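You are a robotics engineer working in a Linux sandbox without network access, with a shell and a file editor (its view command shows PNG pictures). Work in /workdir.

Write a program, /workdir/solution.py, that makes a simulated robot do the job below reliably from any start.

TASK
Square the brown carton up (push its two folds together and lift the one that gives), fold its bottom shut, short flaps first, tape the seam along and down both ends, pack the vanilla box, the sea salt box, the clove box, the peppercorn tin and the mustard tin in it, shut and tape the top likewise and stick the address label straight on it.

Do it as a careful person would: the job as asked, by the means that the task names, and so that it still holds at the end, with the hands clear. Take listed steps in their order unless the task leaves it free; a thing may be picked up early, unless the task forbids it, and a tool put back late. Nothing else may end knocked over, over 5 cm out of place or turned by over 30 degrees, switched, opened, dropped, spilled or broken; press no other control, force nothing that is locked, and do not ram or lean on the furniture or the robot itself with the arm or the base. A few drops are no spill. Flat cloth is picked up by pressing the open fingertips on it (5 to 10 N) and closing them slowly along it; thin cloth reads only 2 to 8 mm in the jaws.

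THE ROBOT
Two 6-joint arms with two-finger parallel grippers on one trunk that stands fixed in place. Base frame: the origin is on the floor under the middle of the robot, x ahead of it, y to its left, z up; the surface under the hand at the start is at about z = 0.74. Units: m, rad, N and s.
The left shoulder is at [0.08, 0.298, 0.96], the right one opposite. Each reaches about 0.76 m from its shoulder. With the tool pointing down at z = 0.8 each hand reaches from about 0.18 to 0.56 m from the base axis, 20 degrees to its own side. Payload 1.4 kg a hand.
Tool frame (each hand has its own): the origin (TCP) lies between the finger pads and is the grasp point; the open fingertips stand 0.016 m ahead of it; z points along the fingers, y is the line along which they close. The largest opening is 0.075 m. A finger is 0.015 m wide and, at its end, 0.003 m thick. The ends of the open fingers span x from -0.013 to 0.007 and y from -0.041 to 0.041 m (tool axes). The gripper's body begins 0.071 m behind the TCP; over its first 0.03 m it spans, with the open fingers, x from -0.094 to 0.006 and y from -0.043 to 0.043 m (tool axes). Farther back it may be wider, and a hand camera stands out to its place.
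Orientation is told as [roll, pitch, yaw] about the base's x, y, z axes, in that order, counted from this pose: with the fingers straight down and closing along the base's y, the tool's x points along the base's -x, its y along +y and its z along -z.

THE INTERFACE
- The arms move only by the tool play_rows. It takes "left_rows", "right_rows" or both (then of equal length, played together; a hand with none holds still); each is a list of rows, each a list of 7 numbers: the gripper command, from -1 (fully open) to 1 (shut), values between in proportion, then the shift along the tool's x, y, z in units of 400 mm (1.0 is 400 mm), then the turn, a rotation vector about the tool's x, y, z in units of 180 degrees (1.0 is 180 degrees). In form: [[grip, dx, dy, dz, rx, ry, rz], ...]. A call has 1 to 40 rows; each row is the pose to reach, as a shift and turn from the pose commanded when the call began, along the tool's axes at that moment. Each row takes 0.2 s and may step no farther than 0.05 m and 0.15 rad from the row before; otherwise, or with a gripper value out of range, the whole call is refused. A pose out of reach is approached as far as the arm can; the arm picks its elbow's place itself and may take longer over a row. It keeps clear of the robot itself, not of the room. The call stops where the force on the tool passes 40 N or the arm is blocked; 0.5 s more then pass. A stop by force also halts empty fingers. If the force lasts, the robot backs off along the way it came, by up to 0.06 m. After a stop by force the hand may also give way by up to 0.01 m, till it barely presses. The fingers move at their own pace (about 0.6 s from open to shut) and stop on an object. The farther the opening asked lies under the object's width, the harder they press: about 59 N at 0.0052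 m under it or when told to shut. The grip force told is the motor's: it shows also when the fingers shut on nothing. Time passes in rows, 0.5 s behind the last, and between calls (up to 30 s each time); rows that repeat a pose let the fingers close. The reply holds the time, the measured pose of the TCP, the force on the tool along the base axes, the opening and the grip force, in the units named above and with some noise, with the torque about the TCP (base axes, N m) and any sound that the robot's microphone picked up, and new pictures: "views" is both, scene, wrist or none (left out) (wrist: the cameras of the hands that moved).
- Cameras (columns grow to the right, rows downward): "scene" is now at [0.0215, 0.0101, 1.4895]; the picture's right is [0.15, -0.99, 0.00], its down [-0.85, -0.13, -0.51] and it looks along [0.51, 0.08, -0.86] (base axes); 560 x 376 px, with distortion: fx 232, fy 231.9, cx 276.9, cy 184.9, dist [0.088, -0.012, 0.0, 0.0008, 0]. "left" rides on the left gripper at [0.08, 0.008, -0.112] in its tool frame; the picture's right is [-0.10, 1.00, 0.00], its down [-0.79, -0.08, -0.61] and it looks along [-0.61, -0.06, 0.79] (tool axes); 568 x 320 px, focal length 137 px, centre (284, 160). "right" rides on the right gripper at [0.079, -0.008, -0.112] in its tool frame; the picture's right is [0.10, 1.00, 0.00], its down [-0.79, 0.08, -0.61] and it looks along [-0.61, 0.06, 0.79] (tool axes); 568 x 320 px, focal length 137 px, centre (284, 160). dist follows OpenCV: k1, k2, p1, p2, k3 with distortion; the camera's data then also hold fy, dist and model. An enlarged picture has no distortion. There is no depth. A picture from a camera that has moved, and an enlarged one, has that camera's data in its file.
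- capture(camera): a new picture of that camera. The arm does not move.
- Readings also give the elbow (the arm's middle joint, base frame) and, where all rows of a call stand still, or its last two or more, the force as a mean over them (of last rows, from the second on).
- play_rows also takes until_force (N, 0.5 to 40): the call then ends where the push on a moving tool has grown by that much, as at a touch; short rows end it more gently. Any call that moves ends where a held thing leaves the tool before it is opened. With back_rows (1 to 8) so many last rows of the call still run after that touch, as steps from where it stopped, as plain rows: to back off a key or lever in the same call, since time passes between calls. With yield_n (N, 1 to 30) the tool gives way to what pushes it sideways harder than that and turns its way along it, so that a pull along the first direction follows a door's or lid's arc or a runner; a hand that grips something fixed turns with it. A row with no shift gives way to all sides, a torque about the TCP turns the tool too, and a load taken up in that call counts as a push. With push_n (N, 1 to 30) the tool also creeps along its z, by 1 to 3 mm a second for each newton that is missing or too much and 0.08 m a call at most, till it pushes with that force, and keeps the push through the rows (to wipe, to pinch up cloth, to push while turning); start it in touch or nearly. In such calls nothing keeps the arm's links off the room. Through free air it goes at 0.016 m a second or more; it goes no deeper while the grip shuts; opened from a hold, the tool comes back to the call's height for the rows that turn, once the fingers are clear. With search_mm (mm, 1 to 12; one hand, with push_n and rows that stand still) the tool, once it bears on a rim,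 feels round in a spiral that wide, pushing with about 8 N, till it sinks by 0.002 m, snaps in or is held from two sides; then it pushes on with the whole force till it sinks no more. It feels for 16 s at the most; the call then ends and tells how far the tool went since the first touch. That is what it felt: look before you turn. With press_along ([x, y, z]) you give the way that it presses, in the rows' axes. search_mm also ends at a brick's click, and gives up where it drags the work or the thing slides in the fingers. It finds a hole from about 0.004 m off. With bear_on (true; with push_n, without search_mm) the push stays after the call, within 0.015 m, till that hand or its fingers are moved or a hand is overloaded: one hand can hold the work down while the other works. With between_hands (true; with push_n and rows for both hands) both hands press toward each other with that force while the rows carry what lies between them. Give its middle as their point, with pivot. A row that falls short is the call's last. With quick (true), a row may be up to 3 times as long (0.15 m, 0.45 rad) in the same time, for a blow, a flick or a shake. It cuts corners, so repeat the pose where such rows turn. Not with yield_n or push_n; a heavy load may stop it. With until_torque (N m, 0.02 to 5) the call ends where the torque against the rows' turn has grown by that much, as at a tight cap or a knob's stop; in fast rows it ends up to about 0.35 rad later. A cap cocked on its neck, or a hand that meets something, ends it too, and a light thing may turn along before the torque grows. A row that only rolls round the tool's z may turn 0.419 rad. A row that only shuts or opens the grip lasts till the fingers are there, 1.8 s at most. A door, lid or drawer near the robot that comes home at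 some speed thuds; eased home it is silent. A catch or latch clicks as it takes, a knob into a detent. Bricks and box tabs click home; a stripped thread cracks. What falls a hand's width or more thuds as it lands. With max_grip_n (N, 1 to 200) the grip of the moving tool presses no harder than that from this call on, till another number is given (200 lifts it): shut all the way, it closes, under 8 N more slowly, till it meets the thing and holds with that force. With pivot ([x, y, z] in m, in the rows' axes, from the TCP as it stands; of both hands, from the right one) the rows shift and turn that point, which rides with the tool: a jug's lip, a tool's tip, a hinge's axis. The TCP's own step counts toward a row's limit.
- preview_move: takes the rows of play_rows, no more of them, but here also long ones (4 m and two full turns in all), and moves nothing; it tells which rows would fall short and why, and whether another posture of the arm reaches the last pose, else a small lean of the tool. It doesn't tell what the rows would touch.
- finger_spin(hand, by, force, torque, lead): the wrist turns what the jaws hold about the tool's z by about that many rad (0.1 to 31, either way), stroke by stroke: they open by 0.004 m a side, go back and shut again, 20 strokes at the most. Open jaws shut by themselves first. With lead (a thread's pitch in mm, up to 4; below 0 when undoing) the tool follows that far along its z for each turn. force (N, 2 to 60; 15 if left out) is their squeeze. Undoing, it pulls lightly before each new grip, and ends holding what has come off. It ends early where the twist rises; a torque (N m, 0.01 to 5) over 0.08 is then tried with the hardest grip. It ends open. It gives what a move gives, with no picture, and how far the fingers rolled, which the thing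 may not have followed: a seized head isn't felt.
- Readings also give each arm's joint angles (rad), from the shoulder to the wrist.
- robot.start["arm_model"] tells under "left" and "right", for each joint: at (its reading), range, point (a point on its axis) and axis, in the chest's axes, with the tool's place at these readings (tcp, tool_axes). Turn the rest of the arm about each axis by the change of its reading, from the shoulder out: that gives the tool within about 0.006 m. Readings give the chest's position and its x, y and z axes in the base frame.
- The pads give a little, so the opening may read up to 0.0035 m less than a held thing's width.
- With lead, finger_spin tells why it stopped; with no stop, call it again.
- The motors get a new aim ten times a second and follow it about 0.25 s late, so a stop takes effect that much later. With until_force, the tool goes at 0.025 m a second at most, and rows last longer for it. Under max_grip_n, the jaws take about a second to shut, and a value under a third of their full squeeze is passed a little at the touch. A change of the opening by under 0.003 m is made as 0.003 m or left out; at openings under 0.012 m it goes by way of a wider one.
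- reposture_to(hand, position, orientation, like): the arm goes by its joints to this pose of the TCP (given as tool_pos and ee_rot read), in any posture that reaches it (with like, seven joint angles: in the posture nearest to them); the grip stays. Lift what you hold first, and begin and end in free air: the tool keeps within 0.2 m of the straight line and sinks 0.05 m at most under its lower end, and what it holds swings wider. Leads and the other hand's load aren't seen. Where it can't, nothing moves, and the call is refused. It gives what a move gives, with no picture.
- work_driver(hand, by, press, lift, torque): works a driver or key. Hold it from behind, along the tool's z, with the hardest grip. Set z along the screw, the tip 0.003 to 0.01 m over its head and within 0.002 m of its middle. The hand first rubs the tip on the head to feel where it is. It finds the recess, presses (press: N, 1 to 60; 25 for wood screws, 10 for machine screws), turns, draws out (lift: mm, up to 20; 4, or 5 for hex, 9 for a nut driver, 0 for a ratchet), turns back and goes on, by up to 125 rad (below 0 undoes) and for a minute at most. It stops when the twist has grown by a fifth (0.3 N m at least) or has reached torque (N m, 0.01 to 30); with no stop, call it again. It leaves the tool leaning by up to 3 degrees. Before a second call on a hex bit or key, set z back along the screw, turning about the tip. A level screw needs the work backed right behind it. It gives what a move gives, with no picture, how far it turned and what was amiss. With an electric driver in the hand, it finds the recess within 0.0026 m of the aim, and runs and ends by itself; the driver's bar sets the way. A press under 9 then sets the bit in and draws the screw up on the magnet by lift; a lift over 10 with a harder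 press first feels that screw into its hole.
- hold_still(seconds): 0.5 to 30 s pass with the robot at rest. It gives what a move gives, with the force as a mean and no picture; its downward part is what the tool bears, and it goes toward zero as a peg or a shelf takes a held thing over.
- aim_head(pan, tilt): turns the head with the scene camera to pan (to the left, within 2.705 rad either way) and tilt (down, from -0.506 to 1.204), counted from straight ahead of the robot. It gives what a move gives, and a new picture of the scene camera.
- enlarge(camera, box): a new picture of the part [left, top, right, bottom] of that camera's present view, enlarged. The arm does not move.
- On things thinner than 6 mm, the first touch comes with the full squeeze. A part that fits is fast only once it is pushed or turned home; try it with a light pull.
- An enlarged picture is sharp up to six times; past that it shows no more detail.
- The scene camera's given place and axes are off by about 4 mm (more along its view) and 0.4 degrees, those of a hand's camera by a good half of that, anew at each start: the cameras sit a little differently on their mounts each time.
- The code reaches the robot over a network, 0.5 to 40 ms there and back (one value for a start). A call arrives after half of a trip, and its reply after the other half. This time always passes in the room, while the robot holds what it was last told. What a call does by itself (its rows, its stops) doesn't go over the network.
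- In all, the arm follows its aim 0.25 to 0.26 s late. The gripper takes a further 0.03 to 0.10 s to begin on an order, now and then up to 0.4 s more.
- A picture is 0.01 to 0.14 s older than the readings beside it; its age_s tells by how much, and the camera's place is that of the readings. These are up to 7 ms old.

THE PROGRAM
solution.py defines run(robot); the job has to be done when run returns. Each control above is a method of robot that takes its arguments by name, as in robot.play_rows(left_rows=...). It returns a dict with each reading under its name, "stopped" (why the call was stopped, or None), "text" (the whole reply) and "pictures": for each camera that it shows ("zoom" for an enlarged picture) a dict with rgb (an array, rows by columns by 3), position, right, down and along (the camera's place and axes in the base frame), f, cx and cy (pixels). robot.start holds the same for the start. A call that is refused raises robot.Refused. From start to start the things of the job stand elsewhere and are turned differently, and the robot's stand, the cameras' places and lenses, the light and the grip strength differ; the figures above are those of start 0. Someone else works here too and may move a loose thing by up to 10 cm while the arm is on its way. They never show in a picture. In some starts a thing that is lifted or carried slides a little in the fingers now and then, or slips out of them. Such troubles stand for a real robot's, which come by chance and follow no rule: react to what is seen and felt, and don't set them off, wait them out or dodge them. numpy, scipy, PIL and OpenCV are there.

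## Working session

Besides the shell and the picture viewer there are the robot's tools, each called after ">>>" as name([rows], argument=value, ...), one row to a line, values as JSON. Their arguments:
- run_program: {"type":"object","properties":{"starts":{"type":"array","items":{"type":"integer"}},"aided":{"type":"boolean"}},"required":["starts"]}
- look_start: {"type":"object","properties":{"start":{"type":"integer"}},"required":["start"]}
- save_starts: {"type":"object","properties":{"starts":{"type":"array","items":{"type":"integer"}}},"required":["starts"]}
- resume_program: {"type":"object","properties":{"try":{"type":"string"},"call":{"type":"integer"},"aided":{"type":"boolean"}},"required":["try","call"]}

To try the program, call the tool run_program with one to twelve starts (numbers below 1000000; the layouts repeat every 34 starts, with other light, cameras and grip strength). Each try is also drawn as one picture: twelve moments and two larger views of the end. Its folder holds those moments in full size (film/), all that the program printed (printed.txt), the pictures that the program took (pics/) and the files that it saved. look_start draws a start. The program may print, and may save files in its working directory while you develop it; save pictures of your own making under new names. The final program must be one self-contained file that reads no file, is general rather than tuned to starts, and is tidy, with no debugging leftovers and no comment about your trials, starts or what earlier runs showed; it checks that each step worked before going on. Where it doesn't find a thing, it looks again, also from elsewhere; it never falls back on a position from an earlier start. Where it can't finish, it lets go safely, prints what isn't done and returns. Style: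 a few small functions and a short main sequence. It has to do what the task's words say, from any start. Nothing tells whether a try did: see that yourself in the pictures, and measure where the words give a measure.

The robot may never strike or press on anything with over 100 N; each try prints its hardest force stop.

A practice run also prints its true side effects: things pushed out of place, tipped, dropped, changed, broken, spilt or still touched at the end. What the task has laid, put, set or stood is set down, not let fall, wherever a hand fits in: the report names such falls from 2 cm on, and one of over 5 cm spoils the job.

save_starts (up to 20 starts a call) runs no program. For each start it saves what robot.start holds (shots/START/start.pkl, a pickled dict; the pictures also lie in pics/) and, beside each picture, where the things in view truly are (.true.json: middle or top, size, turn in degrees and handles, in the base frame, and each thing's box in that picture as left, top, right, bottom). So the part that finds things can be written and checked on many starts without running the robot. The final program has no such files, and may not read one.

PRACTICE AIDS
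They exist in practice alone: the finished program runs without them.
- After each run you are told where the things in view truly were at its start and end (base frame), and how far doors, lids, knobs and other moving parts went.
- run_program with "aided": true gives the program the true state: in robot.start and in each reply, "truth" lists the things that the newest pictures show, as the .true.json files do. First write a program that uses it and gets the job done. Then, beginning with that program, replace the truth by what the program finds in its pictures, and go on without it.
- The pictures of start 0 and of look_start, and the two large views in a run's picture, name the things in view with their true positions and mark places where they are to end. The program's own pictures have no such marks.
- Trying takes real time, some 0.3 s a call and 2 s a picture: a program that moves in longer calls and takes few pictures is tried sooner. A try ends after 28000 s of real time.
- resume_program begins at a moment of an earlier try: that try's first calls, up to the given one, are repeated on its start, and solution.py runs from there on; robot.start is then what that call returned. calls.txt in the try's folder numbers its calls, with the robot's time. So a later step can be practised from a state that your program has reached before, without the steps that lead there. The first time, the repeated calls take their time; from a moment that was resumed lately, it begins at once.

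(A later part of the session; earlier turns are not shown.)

>>> run_program(starts=[272,275,278,281,284,287,290,293,299,303], aided=false)

```text
start 272: the program ran to its end; ended at 1324 s after 547 calls; force stops 0; side effects: none; picture: runs/078_start272/film.png
truly, at the start (base frame, m): brown carton middle [0.43, 0.07, 0.742], turned -90.0 degrees; vanilla box middle [0.606, 0.135, 0.753], turned 110.0 degrees; brown carton inside top [0.385, 0.07, 0.818], turned -90.0 degrees; sea salt box middle [0.464, 0.319, 0.76], turned 14.0 degrees; clove box middle [0.59, 0.274, 0.758], turned 67.0 degrees; peppercorn tin middle [0.384, 0.235, 0.76], turned 47.0 degrees; mustard tin middle [0.263, 0.365, 0.76], turned 91.0 degrees; address label middle [0.55, -0.275, 0.815], turned -90.0 degrees; red tape gun middle [0.444, -0.398, 0.769], turned 5.0 degrees; brown carton left bottom flap middle [0.345, 0.1, 0.748], turned to 0.0 degrees (shut 90.0, open 0.0); brown carton left wall middle [0.43, 0.1, 0.748], turned to 2.0 degrees (shut 90.0, open 0.0); label feeder middle [0.576, -0.275, 0.777], turned -90.0 degrees; brown carton front bottom flap middle [0.341, 0.07, 0.742], turned to 0.0 degrees (shut 90.0, open 0.0); brown carton right bottom flap middle [0.345, -0.11, 0.744], turned to -0.0 degrees (shut 90.0, open 0.0); brown carton left top flap middle [0.515, 0.1, 0.748], turned to 0.0 degrees (shut 90.0, open 0.0); brown carton back bottom flap middle [0.341, -0.08, 0.751], turned to 0.0 degrees (shut 90.0, open 0.0)
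truly, at the end (base frame, m): brown carton middle [0.503, 0.068, 0.792], turned -9.0 degrees; vanilla box middle [0.462, 0.043, 0.76], turned 173.0 degrees; sea salt box middle [0.435, -0.02, 0.767], turned -8.0 degrees; clove box middle [0.561, 0.016, 0.765], turned -9.0 degrees; peppercorn tin middle [0.551, -0.051, 0.767], turned 25.0 degrees; mustard tin middle [0.498, -0.027, 0.765], turned -8.0 degrees; address label middle [0.502, -0.038, 0.845], turned -99.0 degrees; red tape gun middle [0.435, -0.397, 0.769], turned 5.0 degrees; brown carton left top flap middle [0.425, 0.003, 0.839], turned to 89.9 degrees (shut 90.0, open 0.0); brown carton front top flap middle [0.497, 0.031, 0.843], turned to 90.2 degrees (shut 90.0, open 0.0); label feeder middle [0.576, -0.275, 0.777], turned -90.0 degrees; brown carton back top flap middle [0.488, -0.046, 0.843], turned to 90.2 degrees (shut 90.0, open 0.0); brown carton back wall middle [0.482, -0.084, 0.792], turned to 91.2 degrees (shut 90.0, open 0.0); brown carton left wall middle [0.387, 0.008, 0.792], turned to 88.8 degrees (shut 90.0, open 0.0); brown carton left bottom flap middle [0.425, 0.003, 0.745], turned to 89.7 degrees (shut 90.0, open 0.0); brown carton front bottom flap middle [0.497, 0.031, 0.742], turned to 90.0 degrees (shut 90.0, open 0.0)
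truly, parts that move: brown carton left bottom flap turns from 90 (shut) to 0 (open) degrees: 0 at the start, 0 to 152.5 on the way, 89.7 at the end; brown carton left wall turns from 90 (shut) to 0 (open) degrees: 2 at the start, 2 to 135 on the way, 88.8 at the end; brown carton front bottom flap turns from 90 (shut) to 0 (open) degrees: 0 at the start, 0 to 90.5 on the way, 90 at the end; brown carton right bottom flap turns from 90 (shut) to 0 (open) degrees: -0 at the start, -0 to 153 on the way, 89.7 at the end; brown carton left top flap turns from 90 (shut) to 0 (open) degrees: 0 at the start, -51.2 to 132 on the way, 89.9 at the end; brown carton back bottom flap turns from 90 (shut) to 0 (open) degrees: 0 at the start, 0 to 90.5 on the way, 90 at the end; brown carton front top flap turns from 90 (shut) to 0 (open) degrees: 0 at the start, 0 to 90.3 on the way, 90.2 at the end; brown carton back wall turns from 90 (shut) to 0 (open) degrees: 178 at the start, 45 to 178 on the way, 91.2 at the end

start 275: the program ran to its end; ended at 1413 s after 581 calls; force stops 0; side effects: none; picture: runs/078_start275/film.png
truly, at the start (base frame, m): vanilla box middle [0.581, 0.259, 0.753], turned 52.0 degrees; brown carton inside top [0.324, -0.015, 0.818], turned -76.0 degrees; sea salt box middle [0.327, 0.289, 0.76], turned 107.0 degrees; clove box middle [0.423, 0.207, 0.758], turned 8.0 degrees; peppercorn tin middle [0.309, 0.194, 0.76], turned -67.0 degrees; mustard tin middle [0.425, 0.351, 0.76], turned 87.0 degrees; address label middle [0.462, -0.317, 0.815], turned -74.0 degrees; red tape gun middle [0.465, -0.476, 0.769], turned 15.0 degrees; label feeder middle [0.487, -0.31, 0.777], turned -74.0 degrees; brown carton back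 bottom flap middle [0.317, -0.171, 0.751], turned to 0.0 degrees (shut 90.0, open 0.0); brown carton back wall middle [0.403, -0.151, 0.751], turned to 178.0 degrees (shut 90.0, open 0.0); brown carton left wall middle [0.361, 0.024, 0.748], turned to 2.0 degrees (shut 90.0, open 0.0); brown carton left top flap middle [0.443, 0.044, 0.748], turned to 0.0 degrees (shut 90.0, open 0.0); brown carton left bottom flap middle [0.278, 0.005, 0.748], turned to 0.0 degrees (shut 90.0, open 0.0); brown carton front top flap middle [0.454, 0.016, 0.742], turned to 0.0 degrees (shut 90.0, open 0.0); brown carton front bottom flap middle [0.281, -0.026, 0.742], turned to 0.0 degrees (shut 90.0, open 0.0)
truly, at the end (base frame, m): brown carton middle [0.518, 0.081, 0.792], turned -9.0 degrees; vanilla box middle [0.479, 0.054, 0.76], turned -9.0 degrees; sea salt box middle [0.45, -0.009, 0.767], turned -8.0 degrees; clove box middle [0.579, 0.028, 0.765], turned -10.0 degrees; peppercorn tin middle [0.57, -0.042, 0.767], turned 15.0 degrees; mustard tin middle [0.511, -0.013, 0.765], turned 75.0 degrees; address label middle [0.518, -0.028, 0.845], turned -99.0 degrees; label feeder middle [0.486, -0.31, 0.777], turned -74.0 degrees; red tape gun middle [0.464, -0.474, 0.769], turned 15.0 degrees; brown carton left top flap middle [0.439, 0.016, 0.839], turned to 89.8 degrees (shut 90.0, open 0.0); brown carton front top flap middle [0.512, 0.043, 0.843], turned to 90.1 degrees (shut 90.0, open 0.0); brown carton back top flap middle [0.501, -0.033, 0.843], turned to 90.1 degrees (shut 90.0, open 0.0); brown carton back wall middle [0.495, -0.071, 0.792], turned to 90.6 degrees (shut 90.0, open 0.0); brown carton left wall middle [0.401, 0.022, 0.792], turned to 89.4 degrees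 (shut 90.0, open 0.0); brown carton left bottom flap middle [0.439, 0.016, 0.745], turned to 89.7 degrees (shut 90.0, open 0.0); brown carton front bottom flap middle [0.512, 0.043, 0.742], turned to 90.0 degrees (shut 90.0, open 0.0)
truly, parts that move: brown carton back bottom flap turns from 90 (shut) to 0 (open) degrees: 0 at the start, 0 to 90.5 on the way, 90 at the end; brown carton back wall turns from 90 (shut) to 0 (open) degrees: 178 at the start, 45 to 178 on the way, 90.6 at the end; brown carton left wall turns from 90 (shut) to 0 (open) degrees: 2 at the start, 2 to 135 on the way, 89.4 at the end; brown carton left top flap turns from 90 (shut) to 0 (open) degrees: 0 at the start, -50.3 to 131.6 on the way, 89.8 at the end; brown carton left bottom flap turns from 90 (shut) to 0 (open) degrees: 0 at the start, 0 to 152.5 on the way, 89.7 at the end; brown carton front top flap turns from 90 (shut) to 0 (open) degrees: 0 at the start, -0.4 to 90.3 on the way, 90.1 at the end; brown carton front bottom flap turns from 90 (shut) to 0 (open) degrees: 0 at the start, 0 to 90.5 on the way, 90 at the end; brown carton back top flap turns from 90 (shut) to 0 (open) degrees: 0 at the start, -6.9 to 90.3 on the way, 90.1 at the end
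Trying again: the peppercorn tin is not where it was

start 278: the program ran to its end; ended at 1353 s after 561 calls; force stops 0; side effects: none; picture: runs/078_start278/film.png
truly, at the start (base frame, m): vanilla box middle [0.381, 0.235, 0.753], turned 62.0 degrees; brown carton inside top [0.29, -0.058, 0.818], turned -80.0 degrees; sea salt box middle [0.282, 0.139, 0.76], turned 165.0 degrees; clove box middle [0.471, 0.113, 0.758], turned 89.0 degrees; peppercorn tin middle [0.254, 0.354, 0.76], turned -34.0 degrees; mustard tin middle [0.527, 0.305, 0.76], turned -77.0 degrees; address label middle [0.522, -0.359, 0.815], turned -86.0 degrees; brown carton back wall middle [0.359, -0.199, 0.751], turned to 178.0 degrees (shut 90.0, open 0.0); brown carton left wall middle [0.329, -0.021, 0.748], turned to 2.0 degrees (shut 90.0, open 0.0); brown carton front bottom flap middle [0.246, -0.066, 0.742], turned to 0.0 degrees (shut 90.0, open 0.0); brown carton back bottom flap middle [0.272, -0.214, 0.751], turned to 0.0 degrees (shut 90.0, open 0.0); brown carton left bottom flap middle [0.245, -0.036, 0.748], turned to 0.0 degrees (shut 90.0, open 0.0); brown carton front top flap middle [0.421, -0.036, 0.742], turned to 0.0 degrees (shut 90.0, open 0.0); brown carton back top flap middle [0.447, -0.184, 0.751], turned to 0.0 degrees (shut 90.0, open 0.0); brown carton left top flap middle [0.412, -0.007, 0.748], turned to 0.0 degrees (shut 90.0, open 0.0); label feeder middle [0.548, -0.357, 0.777], turned -86.0 degrees
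truly, at the end (base frame, m): brown carton middle [0.51, 0.071, 0.792], turned -9.0 degrees; vanilla box middle [0.474, 0.045, 0.76], turned -9.0 degrees; brown carton inside top [0.498, -0.005, 0.748], turned -9.0 degrees; sea salt box middle [0.429, -0.019, 0.767], turned -11.0 degrees; clove box middle [0.575, 0.02, 0.765], turned 169.0 degrees; peppercorn tin middle [0.565, -0.05, 0.767], turned -131.0 degrees; mustard tin middle [0.507, -0.024, 0.765], turned -176.0 degrees; address label middle [0.51, -0.035, 0.845], turned -99.0 degrees; label feeder middle [0.548, -0.357, 0.777], turned -86.0 degrees; red tape gun middle [0.43, -0.529, 0.769], turned 10.0 degrees; brown carton back top flap middle [0.498, -0.044, 0.843], turned to 90.0 degrees (shut 90.0, open 0.0); brown carton back wall middle [0.492, -0.082, 0.792], turned to 92.4 degrees (shut 90.0, open 0.0); brown carton left top flap middle [0.433, 0.007, 0.839], turned to 89.7 degrees (shut 90.0, open 0.0); brown carton front top flap middle [0.504, 0.033, 0.843], turned to 90.0 degrees (shut 90.0, open 0.0); brown carton left wall middle [0.396, 0.011, 0.792], turned to 87.6 degrees (shut 90.0, open 0.0); brown carton right top flap middle [0.569, -0.018, 0.839], turned to 89.7 degrees (shut 90.0, open 0.0)
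truly, parts that move: brown carton back wall turns from 90 (shut) to 0 (open) degrees: 178 at the start, 45 to 178 on the way, 92.4 at the end; brown carton left wall turns from 90 (shut) to 0 (open) degrees: 2 at the start, 2 to 135 on the way, 87.6 at the end; brown carton front bottom flap turns from 90 (shut) to 0 (open) degrees: 0 at the start, 0 to 90.4 on the way, 90 at the end; brown carton back bottom flap turns from 90 (shut) to 0 (open) degrees: 0 at the start, 0 to 90.4 on the way, 90 at the end; brown carton left bottom flap turns from 90 (shut) to 0 (open) degrees: 0 at the start, 0 to 153.5 on the way, 89.7 at the end; brown carton front top flap turns from 90 (shut) to 0 (open) degrees: 0 at the start, -0.7 to 90.3 on the way, 90 at the end; brown carton back top flap turns from 90 (shut) to 0 (open) degrees: 0 at the start, -7.8 to 90.3 on the way, 90 at the end; brown carton left top flap turns from 90 (shut) to 0 (open) degrees: 0 at the start, -55.4 to 129.7 on the way, 89.7 at the end
Trying again: the hand did not get the label

start 281: the program ran to its end; ended at 1406 s after 582 calls; force stops 0; side effects: none; picture: runs/078_start281/film.png
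truly, at the start (base frame, m): vanilla box middle [0.486, 0.383, 0.753], turned 0.0 degrees; brown carton inside top [0.301, 0.025, 0.818], turned -72.0 degrees; sea salt box middle [0.516, 0.2, 0.76], turned 162.0 degrees; clove box middle [0.264, 0.315, 0.758], turned 171.0 degrees; peppercorn tin middle [0.273, 0.445, 0.76], turned -155.0 degrees; mustard tin middle [0.388, 0.252, 0.76], turned 33.0 degrees; address label middle [0.474, -0.295, 0.815], turned -87.0 degrees; brown carton left bottom flap middle [0.253, 0.041, 0.748], turned to 0.0 degrees (shut 90.0, open 0.0); brown carton front bottom flap middle [0.259, 0.011, 0.742], turned to 0.0 degrees (shut 90.0, open 0.0); brown carton left wall middle [0.334, 0.067, 0.748], turned to 2.0 degrees (shut 90.0, open 0.0); brown carton back bottom flap middle [0.305, -0.132, 0.751], turned to 0.0 degrees (shut 90.0, open 0.0); brown carton back wall middle [0.389, -0.104, 0.751], turned to 178.0 degrees (shut 90.0, open 0.0); brown carton left top flap middle [0.415, 0.093, 0.748], turned to 0.0 degrees (shut 90.0, open 0.0); brown carton front top flap middle [0.428, 0.066, 0.742], turned to 0.0 degrees (shut 90.0, open 0.0); brown carton back top flap middle [0.474, -0.077, 0.751], turned to 0.0 degrees (shut 90.0, open 0.0); label feeder middle [0.5, -0.294, 0.777], turned -87.0 degrees
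truly, at the end (base frame, m): brown carton middle [0.516, 0.085, 0.792], turned -9.0 degrees; vanilla box middle [0.474, 0.059, 0.76], turned -9.0 degrees; sea salt box middle [0.433, 0.004, 0.767], turned 172.0 degrees; clove box middle [0.577, 0.032, 0.765], turned -11.0 degrees; peppercorn tin middle [0.569, -0.037, 0.767], turned 95.0 degrees; mustard tin middle [0.509, -0.011, 0.765], turned -6.0 degrees; address label middle [0.515, -0.023, 0.845], turned -99.0 degrees; label feeder middle [0.499, -0.294, 0.777], turned -87.0 degrees; red tape gun middle [0.484, -0.487, 0.769], turned 17.0 degrees; brown carton left top flap middle [0.438, 0.021, 0.839], turned to 89.9 degrees (shut 90.0, open 0.0); brown carton front top flap middle [0.51, 0.048, 0.843], turned to 90.2 degrees (shut 90.0, open 0.0); brown carton back top flap middle [0.501, -0.029, 0.843], turned to 90.2 degrees (shut 90.0, open 0.0); brown carton back wall middle [0.495, -0.067, 0.792], turned to 91.5 degrees (shut 90.0, open 0.0); brown carton left wall middle [0.4, 0.026, 0.792], turned to 88.5 degrees (shut 90.0, open 0.0); brown carton left bottom flap middle [0.438, 0.021, 0.745], turned to 89.7 degrees (shut 90.0, open 0.0)
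truly, parts that move: brown carton left bottom flap turns from 90 (shut) to 0 (open) degrees: 0 at the start, 0 to 153 on the way, 89.7 at the end; brown carton front bottom flap turns from 90 (shut) to 0 (open) degrees: 0 at the start, 0 to 90.5 on the way, 90 at the end; brown carton left wall turns from 90 (shut) to 0 (open) degrees: 2 at the start, 2 to 135 on the way, 88.5 at the end; brown carton back bottom flap turns from 90 (shut) to 0 (open) degrees: 0 at the start, 0 to 90.4 on the way, 90 at the end; brown carton back wall turns from 90 (shut) to 0 (open) degrees: 178 at the start, 45 to 178 on the way, 91.5 at the end; brown carton left top flap turns from 90 (shut) to 0 (open) degrees: 0 at the start, -49.6 to 131.6 on the way, 89.9 at the end; brown carton front top flap turns from 90 (shut) to 0 (open) degrees: 0 at the start, -0.6 to 90.3 on the way, 90.2 at the end; brown carton back top flap turns from 90 (shut) to 0 (open) degrees: 0 at the start, -5.5 to 90.3 on the way, 90.2 at the end
Trying again: the tape gun has slipped in the fingers

start 284: the program ran to its end; ended at 1360 s after 583 calls; force stops 0; side effects: none; picture: runs/078_start284/film.png
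truly, at the start (base frame, m): brown carton middle [0.418, -0.033, 0.742], turned -98.0 degrees; vanilla box middle [0.5, 0.251, 0.753], turned 38.0 degrees; brown carton inside top [0.374, -0.027, 0.818], turned -98.0 degrees; sea salt box middle [0.614, 0.358, 0.76], turned 168.0 degrees; clove box middle [0.351, 0.291, 0.758], turned 5.0 degrees; peppercorn tin middle [0.592, 0.125, 0.76], turned -121.0 degrees; mustard tin middle [0.67, 0.277, 0.76], turned 153.0 degrees; address label middle [0.589, -0.274, 0.815], turned -120.0 degrees; brown carton right bottom flap middle [0.309, -0.199, 0.744], turned to -0.0 degrees (shut 90.0, open 0.0); brown carton back bottom flap middle [0.309, -0.169, 0.751], turned to 0.0 degrees (shut 90.0, open 0.0); brown carton back wall middle [0.397, -0.182, 0.751], turned to 178.0 degrees (shut 90.0, open 0.0); red tape gun middle [0.558, -0.482, 0.769], turned 1.0 degrees; brown carton back top flap middle [0.485, -0.194, 0.751], turned to 0.0 degrees (shut 90.0, open 0.0); label feeder middle [0.612, -0.287, 0.777], turned -120.0 degrees
truly, at the end (base frame, m): brown carton middle [0.507, 0.074, 0.792], turned -9.0 degrees; vanilla box middle [0.464, 0.05, 0.76], turned -7.0 degrees; sea salt box middle [0.425, -0.004, 0.767], turned 176.0 degrees; clove box middle [0.565, 0.024, 0.765], turned -10.0 degrees; peppercorn tin middle [0.555, -0.044, 0.767], turned -144.0 degrees; mustard tin middle [0.5, -0.021, 0.765], turned 158.0 degrees; address label middle [0.504, -0.034, 0.845], turned -100.0 degrees; brown carton back top flap middle [0.49, -0.04, 0.843], turned to 90.1 degrees (shut 90.0, open 0.0); brown carton back wall middle [0.484, -0.078, 0.792], turned to 90.3 degrees (shut 90.0, open 0.0); brown carton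 left top flap middle [0.428, 0.009, 0.839], turned to 89.8 degrees (shut 90.0, open 0.0); brown carton front top flap middle [0.501, 0.037, 0.843], turned to 89.9 degrees (shut 90.0, open 0.0); label feeder middle [0.611, -0.287, 0.777], turned -120.0 degrees; brown carton left wall middle [0.39, 0.015, 0.792], turned to 89.7 degrees (shut 90.0, open 0.0); red tape gun middle [0.557, -0.48, 0.769], turned 1.0 degrees; brown carton right top flap middle [0.564, -0.012, 0.839], turned to 89.8 degrees (shut 90.0, open 0.0); brown carton back bottom flap middle [0.49, -0.04, 0.742], turned to 90.0 degrees (shut 90.0, open 0.0)
truly, parts that move: brown carton right bottom flap turns from 90 (shut) to 0 (open) degrees: -0 at the start, -0 to 153.6 on the way, 89.7 at the end; brown carton back bottom flap turns from 90 (shut) to 0 (open) degrees: 0 at the start, 0 to 90.5 on the way, 90 at the end; brown carton back wall turns from 90 (shut) to 0 (open) degrees: 178 at the start, 45 to 178 on the way, 90.3 at the end; brown carton back top flap turns from 90 (shut) to 0 (open) degrees: 0 at the start, -6.1 to 90.3 on the way, 90.1 at the end; brown carton left wall turns from 90 (shut) to 0 (open) degrees: 2 at the start, 2 to 135 on the way, 89.7 at the end; brown carton left bottom flap turns from 90 (shut) to 0 (open) degrees: 0 at the start, 0 to 153.1 on the way, 89.7 at the end; brown carton front bottom flap turns from 90 (shut) to 0 (open) degrees: 0 at the start, 0 to 90.5 on the way, 90 at the end; brown carton left top flap turns from 90 (shut) to 0 (open) degrees: 0 at the start, -53.8 to 132 on the way, 89.8 at the end
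Trying again: the peppercorn tin is not where it was

start 287: the program ran to its end; ended at 1254 s after 520 calls; force stops 0; side effects: none; picture: runs/078_start287/film.png
truly, at the start (base frame, m): brown carton middle [0.42, -0.004, 0.742], turned -84.0 degrees; vanilla box middle [0.392, 0.191, 0.753], turned 44.0 degrees; brown carton inside top [0.375, -0.008, 0.818], turned -84.0 degrees; sea salt box middle [0.543, 0.288, 0.76], turned -161.0 degrees; clove box middle [0.527, 0.163, 0.758], turned -50.0 degrees; peppercorn tin middle [0.552, 0.409, 0.76], turned -101.0 degrees; mustard tin middle [0.412, 0.427, 0.76], turned 118.0 degrees; address label middle [0.542, -0.308, 0.815], turned -83.0 degrees; red tape gun middle [0.486, -0.491, 0.769], turned 13.0 degrees; brown carton back bottom flap middle [0.346, -0.162, 0.751], turned to 0.0 degrees (shut 90.0, open 0.0); label feeder middle [0.568, -0.305, 0.777], turned -83.0 degrees; brown carton back wall middle [0.434, -0.153, 0.751], turned to 178.0 degrees (shut 90.0, open 0.0); brown carton back top flap middle [0.523, -0.145, 0.751], turned to 0.0 degrees (shut 90.0, open 0.0)
truly, at the end (base frame, m): brown carton middle [0.47, 0.069, 0.792], turned -9.0 degrees; vanilla box middle [0.432, 0.046, 0.76], turned -11.0 degrees; brown carton inside top [0.458, -0.006, 0.748], turned -9.0 degrees; sea salt box middle [0.389, -0.026, 0.767], turned 172.0 degrees; clove box middle [0.535, 0.023, 0.765], turned -8.0 degrees; peppercorn tin middle [0.521, -0.051, 0.767], turned -124.0 degrees; mustard tin middle [0.467, -0.023, 0.765], turned -7.0 degrees; address label middle [0.47, -0.037, 0.845], turned -99.0 degrees; label feeder middle [0.568, -0.305, 0.777], turned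 -83.0 degrees; red tape gun middle [0.485, -0.495, 0.769], turned 13.0 degrees; brown carton back top flap middle [0.456, -0.045, 0.843], turned to 90.1 degrees (shut 90.0, open 0.0); brown carton back wall middle [0.45, -0.083, 0.792], turned to 91.9 degrees (shut 90.0, open 0.0); brown carton front top flap middle [0.464, 0.032, 0.843], turned to 90.0 degrees (shut 90.0, open 0.0); brown carton left top flap middle [0.392, 0.005, 0.839], turned to 89.8 degrees (shut 90.0, open 0.0); brown carton left wall middle [0.355, 0.01, 0.792], turned to 88.1 degrees (shut 90.0, open 0.0); brown carton right top flap middle [0.528, -0.019, 0.839], turned to 89.8 degrees (shut 90.0, open 0.0)
truly, parts that move: brown carton back bottom flap turns from 90 (shut) to 0 (open) degrees: 0 at the start, 0 to 90.4 on the way, 90 at the end; brown carton back wall turns from 90 (shut) to 0 (open) degrees: 178 at the start, 45 to 178 on the way, 91.9 at the end; brown carton back top flap turns from 90 (shut) to 0 (open) degrees: 0 at the start, -6.2 to 90.3 on the way, 90.1 at the end; brown carton left bottom flap turns from 90 (shut) to 0 (open) degrees: 0 at the start, 0 to 153.4 on the way, 89.7 at the end; brown carton left wall turns from 90 (shut) to 0 (open) degrees: 2 at the start, 2 to 135 on the way, 88.1 at the end; brown carton front bottom flap turns from 90 (shut) to 0 (open) degrees: 0 at the start, 0 to 90.5 on the way, 90 at the end; brown carton left top flap turns from 90 (shut) to 0 (open) degrees: 0 at the start, -52.5 to 132 on the way, 89.8 at the end; brown carton front top flap turns from 90 (shut) to 0 (open) degrees: 0 at the start, -0.6 to 90.3 on the way, 90 at the end

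start 290: the program ran to its end; ended at 1345 s after 559 calls; force stops 0; side effects: none; picture: runs/078_start290/film.png
truly, at the start (base frame, m): vanilla box middle [0.41, 0.347, 0.753], turned -39.0 degrees; brown carton inside top [0.382, 0.138, 0.818], turned -132.0 degrees; sea salt box middle [0.405, 0.534, 0.76], turned 172.0 degrees; clove box middle [0.387, 0.449, 0.758], turned 69.0 degrees; peppercorn tin middle [0.275, 0.456, 0.76], turned 98.0 degrees; mustard tin middle [0.536, 0.431, 0.76], turned 40.0 degrees; address label middle [0.45, -0.212, 0.815], turned -88.0 degrees; brown carton back wall middle [0.315, -0.004, 0.751], turned to 178.0 degrees (shut 90.0, open 0.0); brown carton back bottom flap middle [0.249, 0.055, 0.751], turned to 0.0 degrees (shut 90.0, open 0.0); brown carton right bottom flap middle [0.232, 0.03, 0.744], turned to -0.0 degrees (shut 90.0, open 0.0); brown carton back top flap middle [0.381, -0.063, 0.751], turned to 0.0 degrees (shut 90.0, open 0.0); brown carton front bottom flap middle [0.349, 0.167, 0.742], turned to 0.0 degrees (shut 90.0, open 0.0); brown carton left wall middle [0.435, 0.131, 0.748], turned to 2.0 degrees (shut 90.0, open 0.0); brown carton left bottom flap middle [0.372, 0.187, 0.748], turned to 0.0 degrees (shut 90.0, open 0.0); brown carton left top flap middle [0.498, 0.074, 0.748], turned to 0.0 degrees (shut 90.0, open 0.0); label feeder middle [0.476, -0.211, 0.777], turned -88.0 degrees
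truly, at the end (base frame, m): brown carton middle [0.477, 0.104, 0.792], turned -9.0 degrees; vanilla box middle [0.434, 0.074, 0.76], turned -12.0 degrees; sea salt box middle [0.398, 0.017, 0.767], turned 176.0 degrees; clove box middle [0.532, 0.053, 0.765], turned -11.0 degrees; peppercorn tin middle [0.523, -0.02, 0.767], turned -9.0 degrees; mustard tin middle [0.468, 0.007, 0.763], turned 30.0 degrees; address label middle [0.478, -0.006, 0.845], turned -100.0 degrees; red tape gun middle [0.454, -0.374, 0.769], turned -10.0 degrees; label feeder middle [0.478, -0.209, 0.777], turned -91.0 degrees; brown carton front top flap middle [0.471, 0.066, 0.843], turned to 89.6 degrees (shut 90.0, open 0.0); brown carton left top flap middle [0.4, 0.04, 0.839], turned to 89.8 degrees (shut 90.0, open 0.0); brown carton left wall middle [0.362, 0.044, 0.792], turned to 87.7 degrees (shut 90.0, open 0.0); brown carton back wall middle [0.458, -0.049, 0.792], turned to 92.3 degrees (shut 90.0, open 0.0); brown carton back top flap middle [0.464, -0.011, 0.843], turned to 90.1 degrees (shut 90.0, open 0.0); brown carton left bottom flap middle [0.4, 0.04, 0.745], turned to 89.7 degrees (shut 90.0, open 0.0); brown carton front bottom flap middle [0.471, 0.066, 0.742], turned to 90.0 degrees (shut 90.0, open 0.0)
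truly, parts that move: brown carton back wall turns from 90 (shut) to 0 (open) degrees: 178 at the start, 45 to 178 on the way, 92.3 at the end; brown carton back bottom flap turns from 90 (shut) to 0 (open) degrees: 0 at the start, -1.5 to 90.4 on the way, 90 at the end; brown carton right bottom flap turns from 90 (shut) to 0 (open) degrees: -0 at the start, -0 to 152.2 on the way, 89.7 at the end; brown carton back top flap turns from 90 (shut) to 0 (open) degrees: 0 at the start, -5.9 to 90.3 on the way, 90.1 at the end; brown carton front bottom flap turns from 90 (shut) to 0 (open) degrees: 0 at the start, -1.5 to 90.4 on the way, 90 at the end; brown carton left wall turns from 90 (shut) to 0 (open) degrees: 2 at the start, 2 to 135 on the way, 87.7 at the end; brown carton left bottom flap turns from 90 (shut) to 0 (open) degrees: 0 at the start, 0 to 152.8 on the way, 89.7 at the end; brown carton left top flap turns from 90 (shut) to 0 (open) degrees: 0 at the start, -54.8 to 132.1 on the way, 89.8 at the end

start 293: the program ran to its end; ended at 1305 s after 547 calls; force stops 0; side effects: none; picture: runs/078_start293/film.png
truly, at the start (base frame, m): brown carton middle [0.368, -0.003, 0.742], turned -81.0 degrees; vanilla box middle [0.446, 0.425, 0.753], turned -134.0 degrees; brown carton inside top [0.324, -0.01, 0.818], turned -81.0 degrees; sea salt box middle [0.497, 0.215, 0.76], turned 60.0 degrees; clove box middle [0.391, 0.226, 0.758], turned 165.0 degrees; peppercorn tin middle [0.297, 0.255, 0.76], turned 105.0 degrees; mustard tin middle [0.549, 0.309, 0.76], turned 119.0 degrees; address label middle [0.552, -0.291, 0.815], turned -96.0 degrees; brown carton front bottom flap middle [0.281, -0.017, 0.742], turned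 to 0.0 degrees (shut 90.0, open 0.0); brown carton left bottom flap middle [0.28, 0.014, 0.748], turned to 0.0 degrees (shut 90.0, open 0.0); brown carton back bottom flap middle [0.304, -0.165, 0.751], turned to 0.0 degrees (shut 90.0, open 0.0); brown carton left wall middle [0.364, 0.027, 0.748], turned to 2.0 degrees (shut 90.0, open 0.0); brown carton back wall middle [0.392, -0.151, 0.751], turned to 178.0 degrees (shut 90.0, open 0.0); brown carton left top flap middle [0.448, 0.04, 0.748], turned to 0.0 degrees (shut 90.0, open 0.0); brown carton front top flap middle [0.456, 0.011, 0.742], turned to 0.0 degrees (shut 90.0, open 0.0); brown carton back top flap middle [0.479, -0.137, 0.751], turned to 0.0 degrees (shut 90.0, open 0.0)
truly, at the end (base frame, m): brown carton middle [0.517, 0.081, 0.792], turned -9.0 degrees; vanilla box middle [0.475, 0.057, 0.76], turned 174.0 degrees; sea salt box middle [0.436, 0.0, 0.767], turned -9.0 degrees; clove box middle [0.576, 0.029, 0.765], turned 171.0 degrees; peppercorn tin middle [0.569, -0.036, 0.767], turned 37.0 degrees; mustard tin middle [0.514, -0.012, 0.765], turned 176.0 degrees; address label middle [0.518, -0.028, 0.845], turned -100.0 degrees; red tape gun middle [0.468, -0.491, 0.769], turned 16.0 degrees; brown carton left top flap middle [0.44, 0.017, 0.839], turned to 89.9 degrees (shut 90.0, open 0.0); label feeder middle [0.578, -0.294, 0.777], turned -96.0 degrees; brown carton front top flap middle [0.511, 0.044, 0.843], turned to 90.2 degrees (shut 90.0, open 0.0); brown carton left wall middle [0.402, 0.022, 0.792], turned to 87.5 degrees (shut 90.0, open 0.0); brown carton back top flap middle [0.505, -0.034, 0.843], turned to 90.1 degrees (shut 90.0, open 0.0); brown carton back wall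 middle [0.499, -0.071, 0.792], turned to 92.5 degrees (shut 90.0, open 0.0); brown carton left bottom flap middle [0.44, 0.017, 0.745], turned to 89.7 degrees (shut 90.0, open 0.0); brown carton front bottom flap middle [0.511, 0.044, 0.742], turned to 90.0 degrees (shut 90.0, open 0.0)
truly, parts that move: brown carton front bottom flap turns from 90 (shut) to 0 (open) degrees: 0 at the start, 0 to 90.4 on the way, 90 at the end; brown carton left bottom flap turns from 90 (shut) to 0 (open) degrees: 0 at the start, 0 to 152.8 on the way, 89.7 at the end; brown carton back bottom flap turns from 90 (shut) to 0 (open) degrees: 0 at the start, 0 to 90.4 on the way, 90 at the end; brown carton left wall turns from 90 (shut) to 0 (open) degrees: 2 at the start, 2 to 135 on the way, 87.5 at the end; brown carton back wall turns from 90 (shut) to 0 (open) degrees: 178 at the start, 45 to 178 on the way, 92.5 at the end; brown carton left top flap turns from 90 (shut) to 0 (open) degrees: 0 at the start, -51.3 to 132 on the way, 89.9 at the end; brown carton front top flap turns from 90 (shut) to 0 (open) degrees: 0 at the start, -0.5 to 90.3 on the way, 90.2 at the end; brown carton back top flap turns from 90 (shut) to 0 (open) degrees: 0 at the start, -6.2 to 90.3 on the way, 90.1 at the end
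Trying again: the sea salt box is not where it was

start 299: the program ran to its end; ended at 1383 s after 582 calls; force stops 1, the hardest at 40 N; side effects: none; picture: runs/078_start299/film.png
truly, at the start (base frame, m): brown carton middle [0.318, -0.104, 0.742], turned -92.0 degrees; vanilla box middle [0.571, 0.16, 0.753], turned -95.0 degrees; brown carton inside top [0.273, -0.103, 0.818], turned -92.0 degrees; sea salt box middle [0.25, 0.303, 0.76], turned 147.0 degrees; clove box middle [0.52, -0.112, 0.758], turned 155.0 degrees; peppercorn tin middle [0.496, 0.212, 0.76], turned 78.0 degrees; mustard tin middle [0.381, 0.202, 0.76], turned -4.0 degrees; address label middle [0.5, -0.425, 0.815], turned -90.0 degrees; red tape gun middle [0.394, -0.548, 0.769], turned 5.0 degrees; label feeder middle [0.526, -0.425, 0.777], turned -90.0 degrees; brown carton right wall middle [0.313, -0.284, 0.744], turned to 2.0 degrees (shut 90.0, open 0.0); brown carton right bottom flap middle [0.228, -0.282, 0.744], turned to -0.0 degrees (shut 90.0, open 0.0); brown carton back wall middle [0.313, -0.254, 0.751], turned to 178.0 degrees (shut 90.0, open 0.0); brown carton back top flap middle [0.402, -0.257, 0.751], turned to 0.0 degrees (shut 90.0, open 0.0); brown carton back bottom flap middle [0.225, -0.251, 0.751], turned to 0.0 degrees (shut 90.0, open 0.0)
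truly, at the end (base frame, m): brown carton middle [0.474, 0.066, 0.792], turned -9.0 degrees; vanilla box middle [0.434, 0.039, 0.76], turned -9.0 degrees; brown carton inside top [0.462, -0.01, 0.748], turned -9.0 degrees; sea salt box middle [0.406, -0.023, 0.767], turned 171.0 degrees; clove box middle [0.537, 0.014, 0.765], turned 172.0 degrees; peppercorn tin middle [0.526, -0.058, 0.767], turned 24.0 degrees; mustard tin middle [0.473, -0.027, 0.765], turned -115.0 degrees; address label middle [0.475, -0.044, 0.846], turned -100.0 degrees; label feeder middle [0.526, -0.425, 0.777], turned -90.0 degrees; red tape gun middle [0.39, -0.547, 0.769], turned 5.0 degrees; brown carton front top flap middle [0.468, 0.029, 0.843], turned to 90.0 degrees (shut 90.0, open 0.0); brown carton left top flap middle [0.398, 0.002, 0.839], turned to 89.8 degrees (shut 90.0, open 0.0); brown carton back top flap middle [0.462, -0.049, 0.843], turned to 90.1 degrees (shut 90.0, open 0.0); brown carton back wall middle [0.456, -0.086, 0.792], turned to 92.3 degrees (shut 90.0, open 0.0); brown carton left wall middle [0.36, 0.007, 0.792], turned to 87.7 degrees (shut 90.0, open 0.0); brown carton right top flap middle [0.533, -0.022, 0.839], turned to 89.8 degrees (shut 90.0, open 0.0)
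truly, parts that move: brown carton right wall turns from 90 (shut) to 0 (open) degrees: 2 at the start, 2 to 92.5 on the way, 87.7 at the end; brown carton right bottom flap turns from 90 (shut) to 0 (open) degrees: -0 at the start, -0 to 154.2 on the way, 89.7 at the end; brown carton back wall turns from 90 (shut) to 0 (open) degrees: 178 at the start, 45 to 178 on the way, 92.3 at the end; brown carton back top flap turns from 90 (shut) to 0 (open) degrees: 0 at the start, -5 to 90.3 on the way, 90.1 at the end; brown carton back bottom flap turns from 90 (shut) to 0 (open) degrees: 0 at the start, 0 to 90.4 on the way, 90 at the end; brown carton left top flap turns from 90 (shut) to 0 (open) degrees: 0 at the start, -52.1 to 132 on the way, 89.8 at the end; brown carton left wall turns from 90 (shut) to 0 (open) degrees: 2 at the start, 2 to 135 on the way, 87.7 at the end; brown carton front top flap turns from 90 (shut) to 0 (open) degrees: 0 at the start, -1.4 to 90.3 on the way, 90 at the end
Trying again: the hand did not get the label

start 303: the program ran to its end; ended at 1275 s after 528 calls; force stops 0; side effects: none; picture: runs/078_start303/film.png
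truly, at the start (base frame, m): vanilla box middle [0.415, 0.296, 0.753], turned 4.0 degrees; brown carton inside top [0.408, 0.099, 0.818], turned -98.0 degrees; sea salt box middle [0.549, 0.46, 0.76], turned -114.0 degrees; clove box middle [0.607, 0.283, 0.758], turned -12.0 degrees; peppercorn tin middle [0.439, 0.493, 0.76], turned 38.0 degrees; mustard tin middle [0.526, 0.338, 0.76], turned 10.0 degrees; address label middle [0.588, -0.199, 0.815], turned -93.0 degrees; brown carton back bottom flap middle [0.342, -0.043, 0.751], turned to 0.0 degrees (shut 90.0, open 0.0); brown carton front bottom flap middle [0.364, 0.106, 0.742], turned to 0.0 degrees (shut 90.0, open 0.0); brown carton left bottom flap middle [0.372, 0.135, 0.748], turned to 0.0 degrees (shut 90.0, open 0.0); brown carton back wall middle [0.43, -0.056, 0.751], turned to 178.0 degrees (shut 90.0, open 0.0); brown carton left wall middle [0.456, 0.122, 0.748], turned to 2.0 degrees (shut 90.0, open 0.0); brown carton back top flap middle [0.517, -0.069, 0.751], turned to 0.0 degrees (shut 90.0, open 0.0); brown carton left top flap middle [0.54, 0.11, 0.748], turned to 0.0 degrees (shut 90.0, open 0.0); label feeder middle [0.614, -0.201, 0.777], turned -93.0 degrees
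truly, at the end (base frame, m): brown carton middle [0.478, 0.109, 0.792], turned -9.0 degrees; vanilla box middle [0.44, 0.081, 0.76], turned -11.0 degrees; brown carton inside top [0.466, 0.033, 0.748], turned -9.0 degrees; sea salt box middle [0.419, 0.012, 0.767], turned -11.0 degrees; clove box middle [0.546, 0.056, 0.765], turned -8.0 degrees; peppercorn tin middle [0.532, -0.01, 0.767], turned 61.0 degrees; mustard tin middle [0.481, 0.015, 0.766], turned -89.0 degrees; address label middle [0.476, 0.003, 0.845], turned -99.0 degrees; brown carton left top flap middle [0.402, 0.045, 0.839], turned to 89.8 degrees (shut 90.0, open 0.0); brown carton front top flap middle [0.472, 0.072, 0.843], turned to 90.0 degrees (shut 90.0, open 0.0); red tape gun middle [0.553, -0.356, 0.769], turned 9.0 degrees; brown carton left wall middle [0.364, 0.049, 0.792], turned to 87.5 degrees (shut 90.0, open 0.0); brown carton back wall middle [0.461, -0.043, 0.792], turned to 92.5 degrees (shut 90.0, open 0.0); brown carton back top flap middle [0.467, -0.006, 0.843], turned to 90.1 degrees (shut 90.0, open 0.0); label feeder middle [0.614, -0.201, 0.777], turned -93.0 degrees; brown carton left bottom flap middle [0.402, 0.045, 0.745], turned to 89.7 degrees (shut 90.0, open 0.0)
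truly, parts that move: brown carton back bottom flap turns from 90 (shut) to 0 (open) degrees: 0 at the start, 0 to 90.4 on the way, 90 at the end; brown carton front bottom flap turns from 90 (shut) to 0 (open) degrees: 0 at the start, 0 to 90.4 on the way, 90 at the end; brown carton left bottom flap turns from 90 (shut) to 0 (open) degrees: 0 at the start, 0 to 153.3 on the way, 89.7 at the end; brown carton back wall turns from 90 (shut) to 0 (open) degrees: 178 at the start, 45 to 178 on the way, 92.5 at the end; brown carton left wall turns from 90 (shut) to 0 (open) degrees: 2 at the start, 2 to 135 on the way, 87.5 at the end; brown carton back top flap turns from 90 (shut) to 0 (open) degrees: 0 at the start, -5.3 to 90.3 on the way, 90.1 at the end; brown carton left top flap turns from 90 (shut) to 0 (open) degrees: 0 at the start, -55.6 to 132.1 on the way, 89.8 at the end; brown carton front top flap turns from 90 (shut) to 0 (open) degrees: 0 at the start, -0.4 to 90.3 on the way, 90 at the end
```

```bash
cd /workdir && cp solution.py old/solution_078.py && python - <<'E'
import cv2,glob,numpy as np
S=(272,275,278,281,284,287,290,293,299,303)
top=[];bot=[]
for s in S:
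    zs=sorted(glob.glob(f'runs/078_start{s}/pics/*_zoom.png'))
    i=cv2.resize(cv2.imread(zs[-1]),(330,222)); cv2.putText(i,f'{s} end',(5,18),0,0.6,(255,255,255),2); top.append(i)
    rs=sorted(glob.glob(f'runs/078_start{s}/pics/*_right.png'))
    num=lambda f:int(f.split('/')[-1][:3])
    late=[num(f) for f in rs if num(f)>100]
    first=[n for n in late if n<late[0]+90]
    z=[f for f in zs if num(f)>first[-1]][0]
    i=cv2.resize(cv2.imread(z),(330,222)); cv2.putText(i,f'{s} bottom',(5,18),0,0.6,(255,255,255),2); bot.append(i)
a=top+bot
cv2.imwrite('/tmp/m4.png',np.vstack([np.hstack(a[k:k+4]) for k in range(0,20,4)]))
E
cat runs/078_start299/printed.txt; grep -n -i "force\|stop" runs/078_start299/calls.txt | head -5
```

```text
Trying again: the hand did not get the label
```

View /tmp/m4.png

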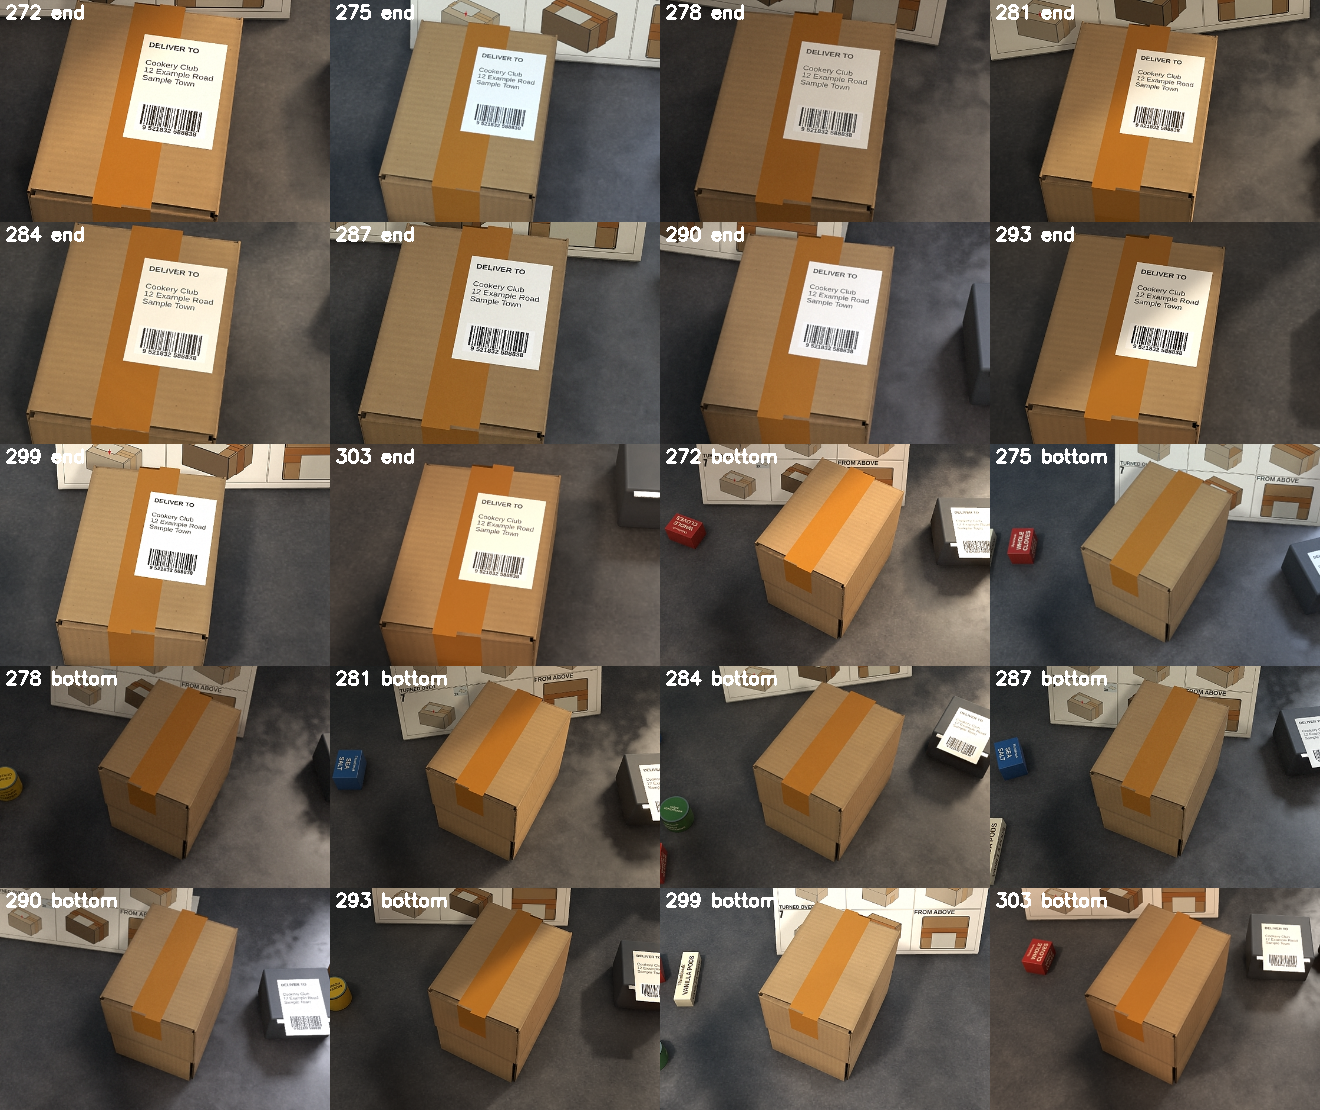

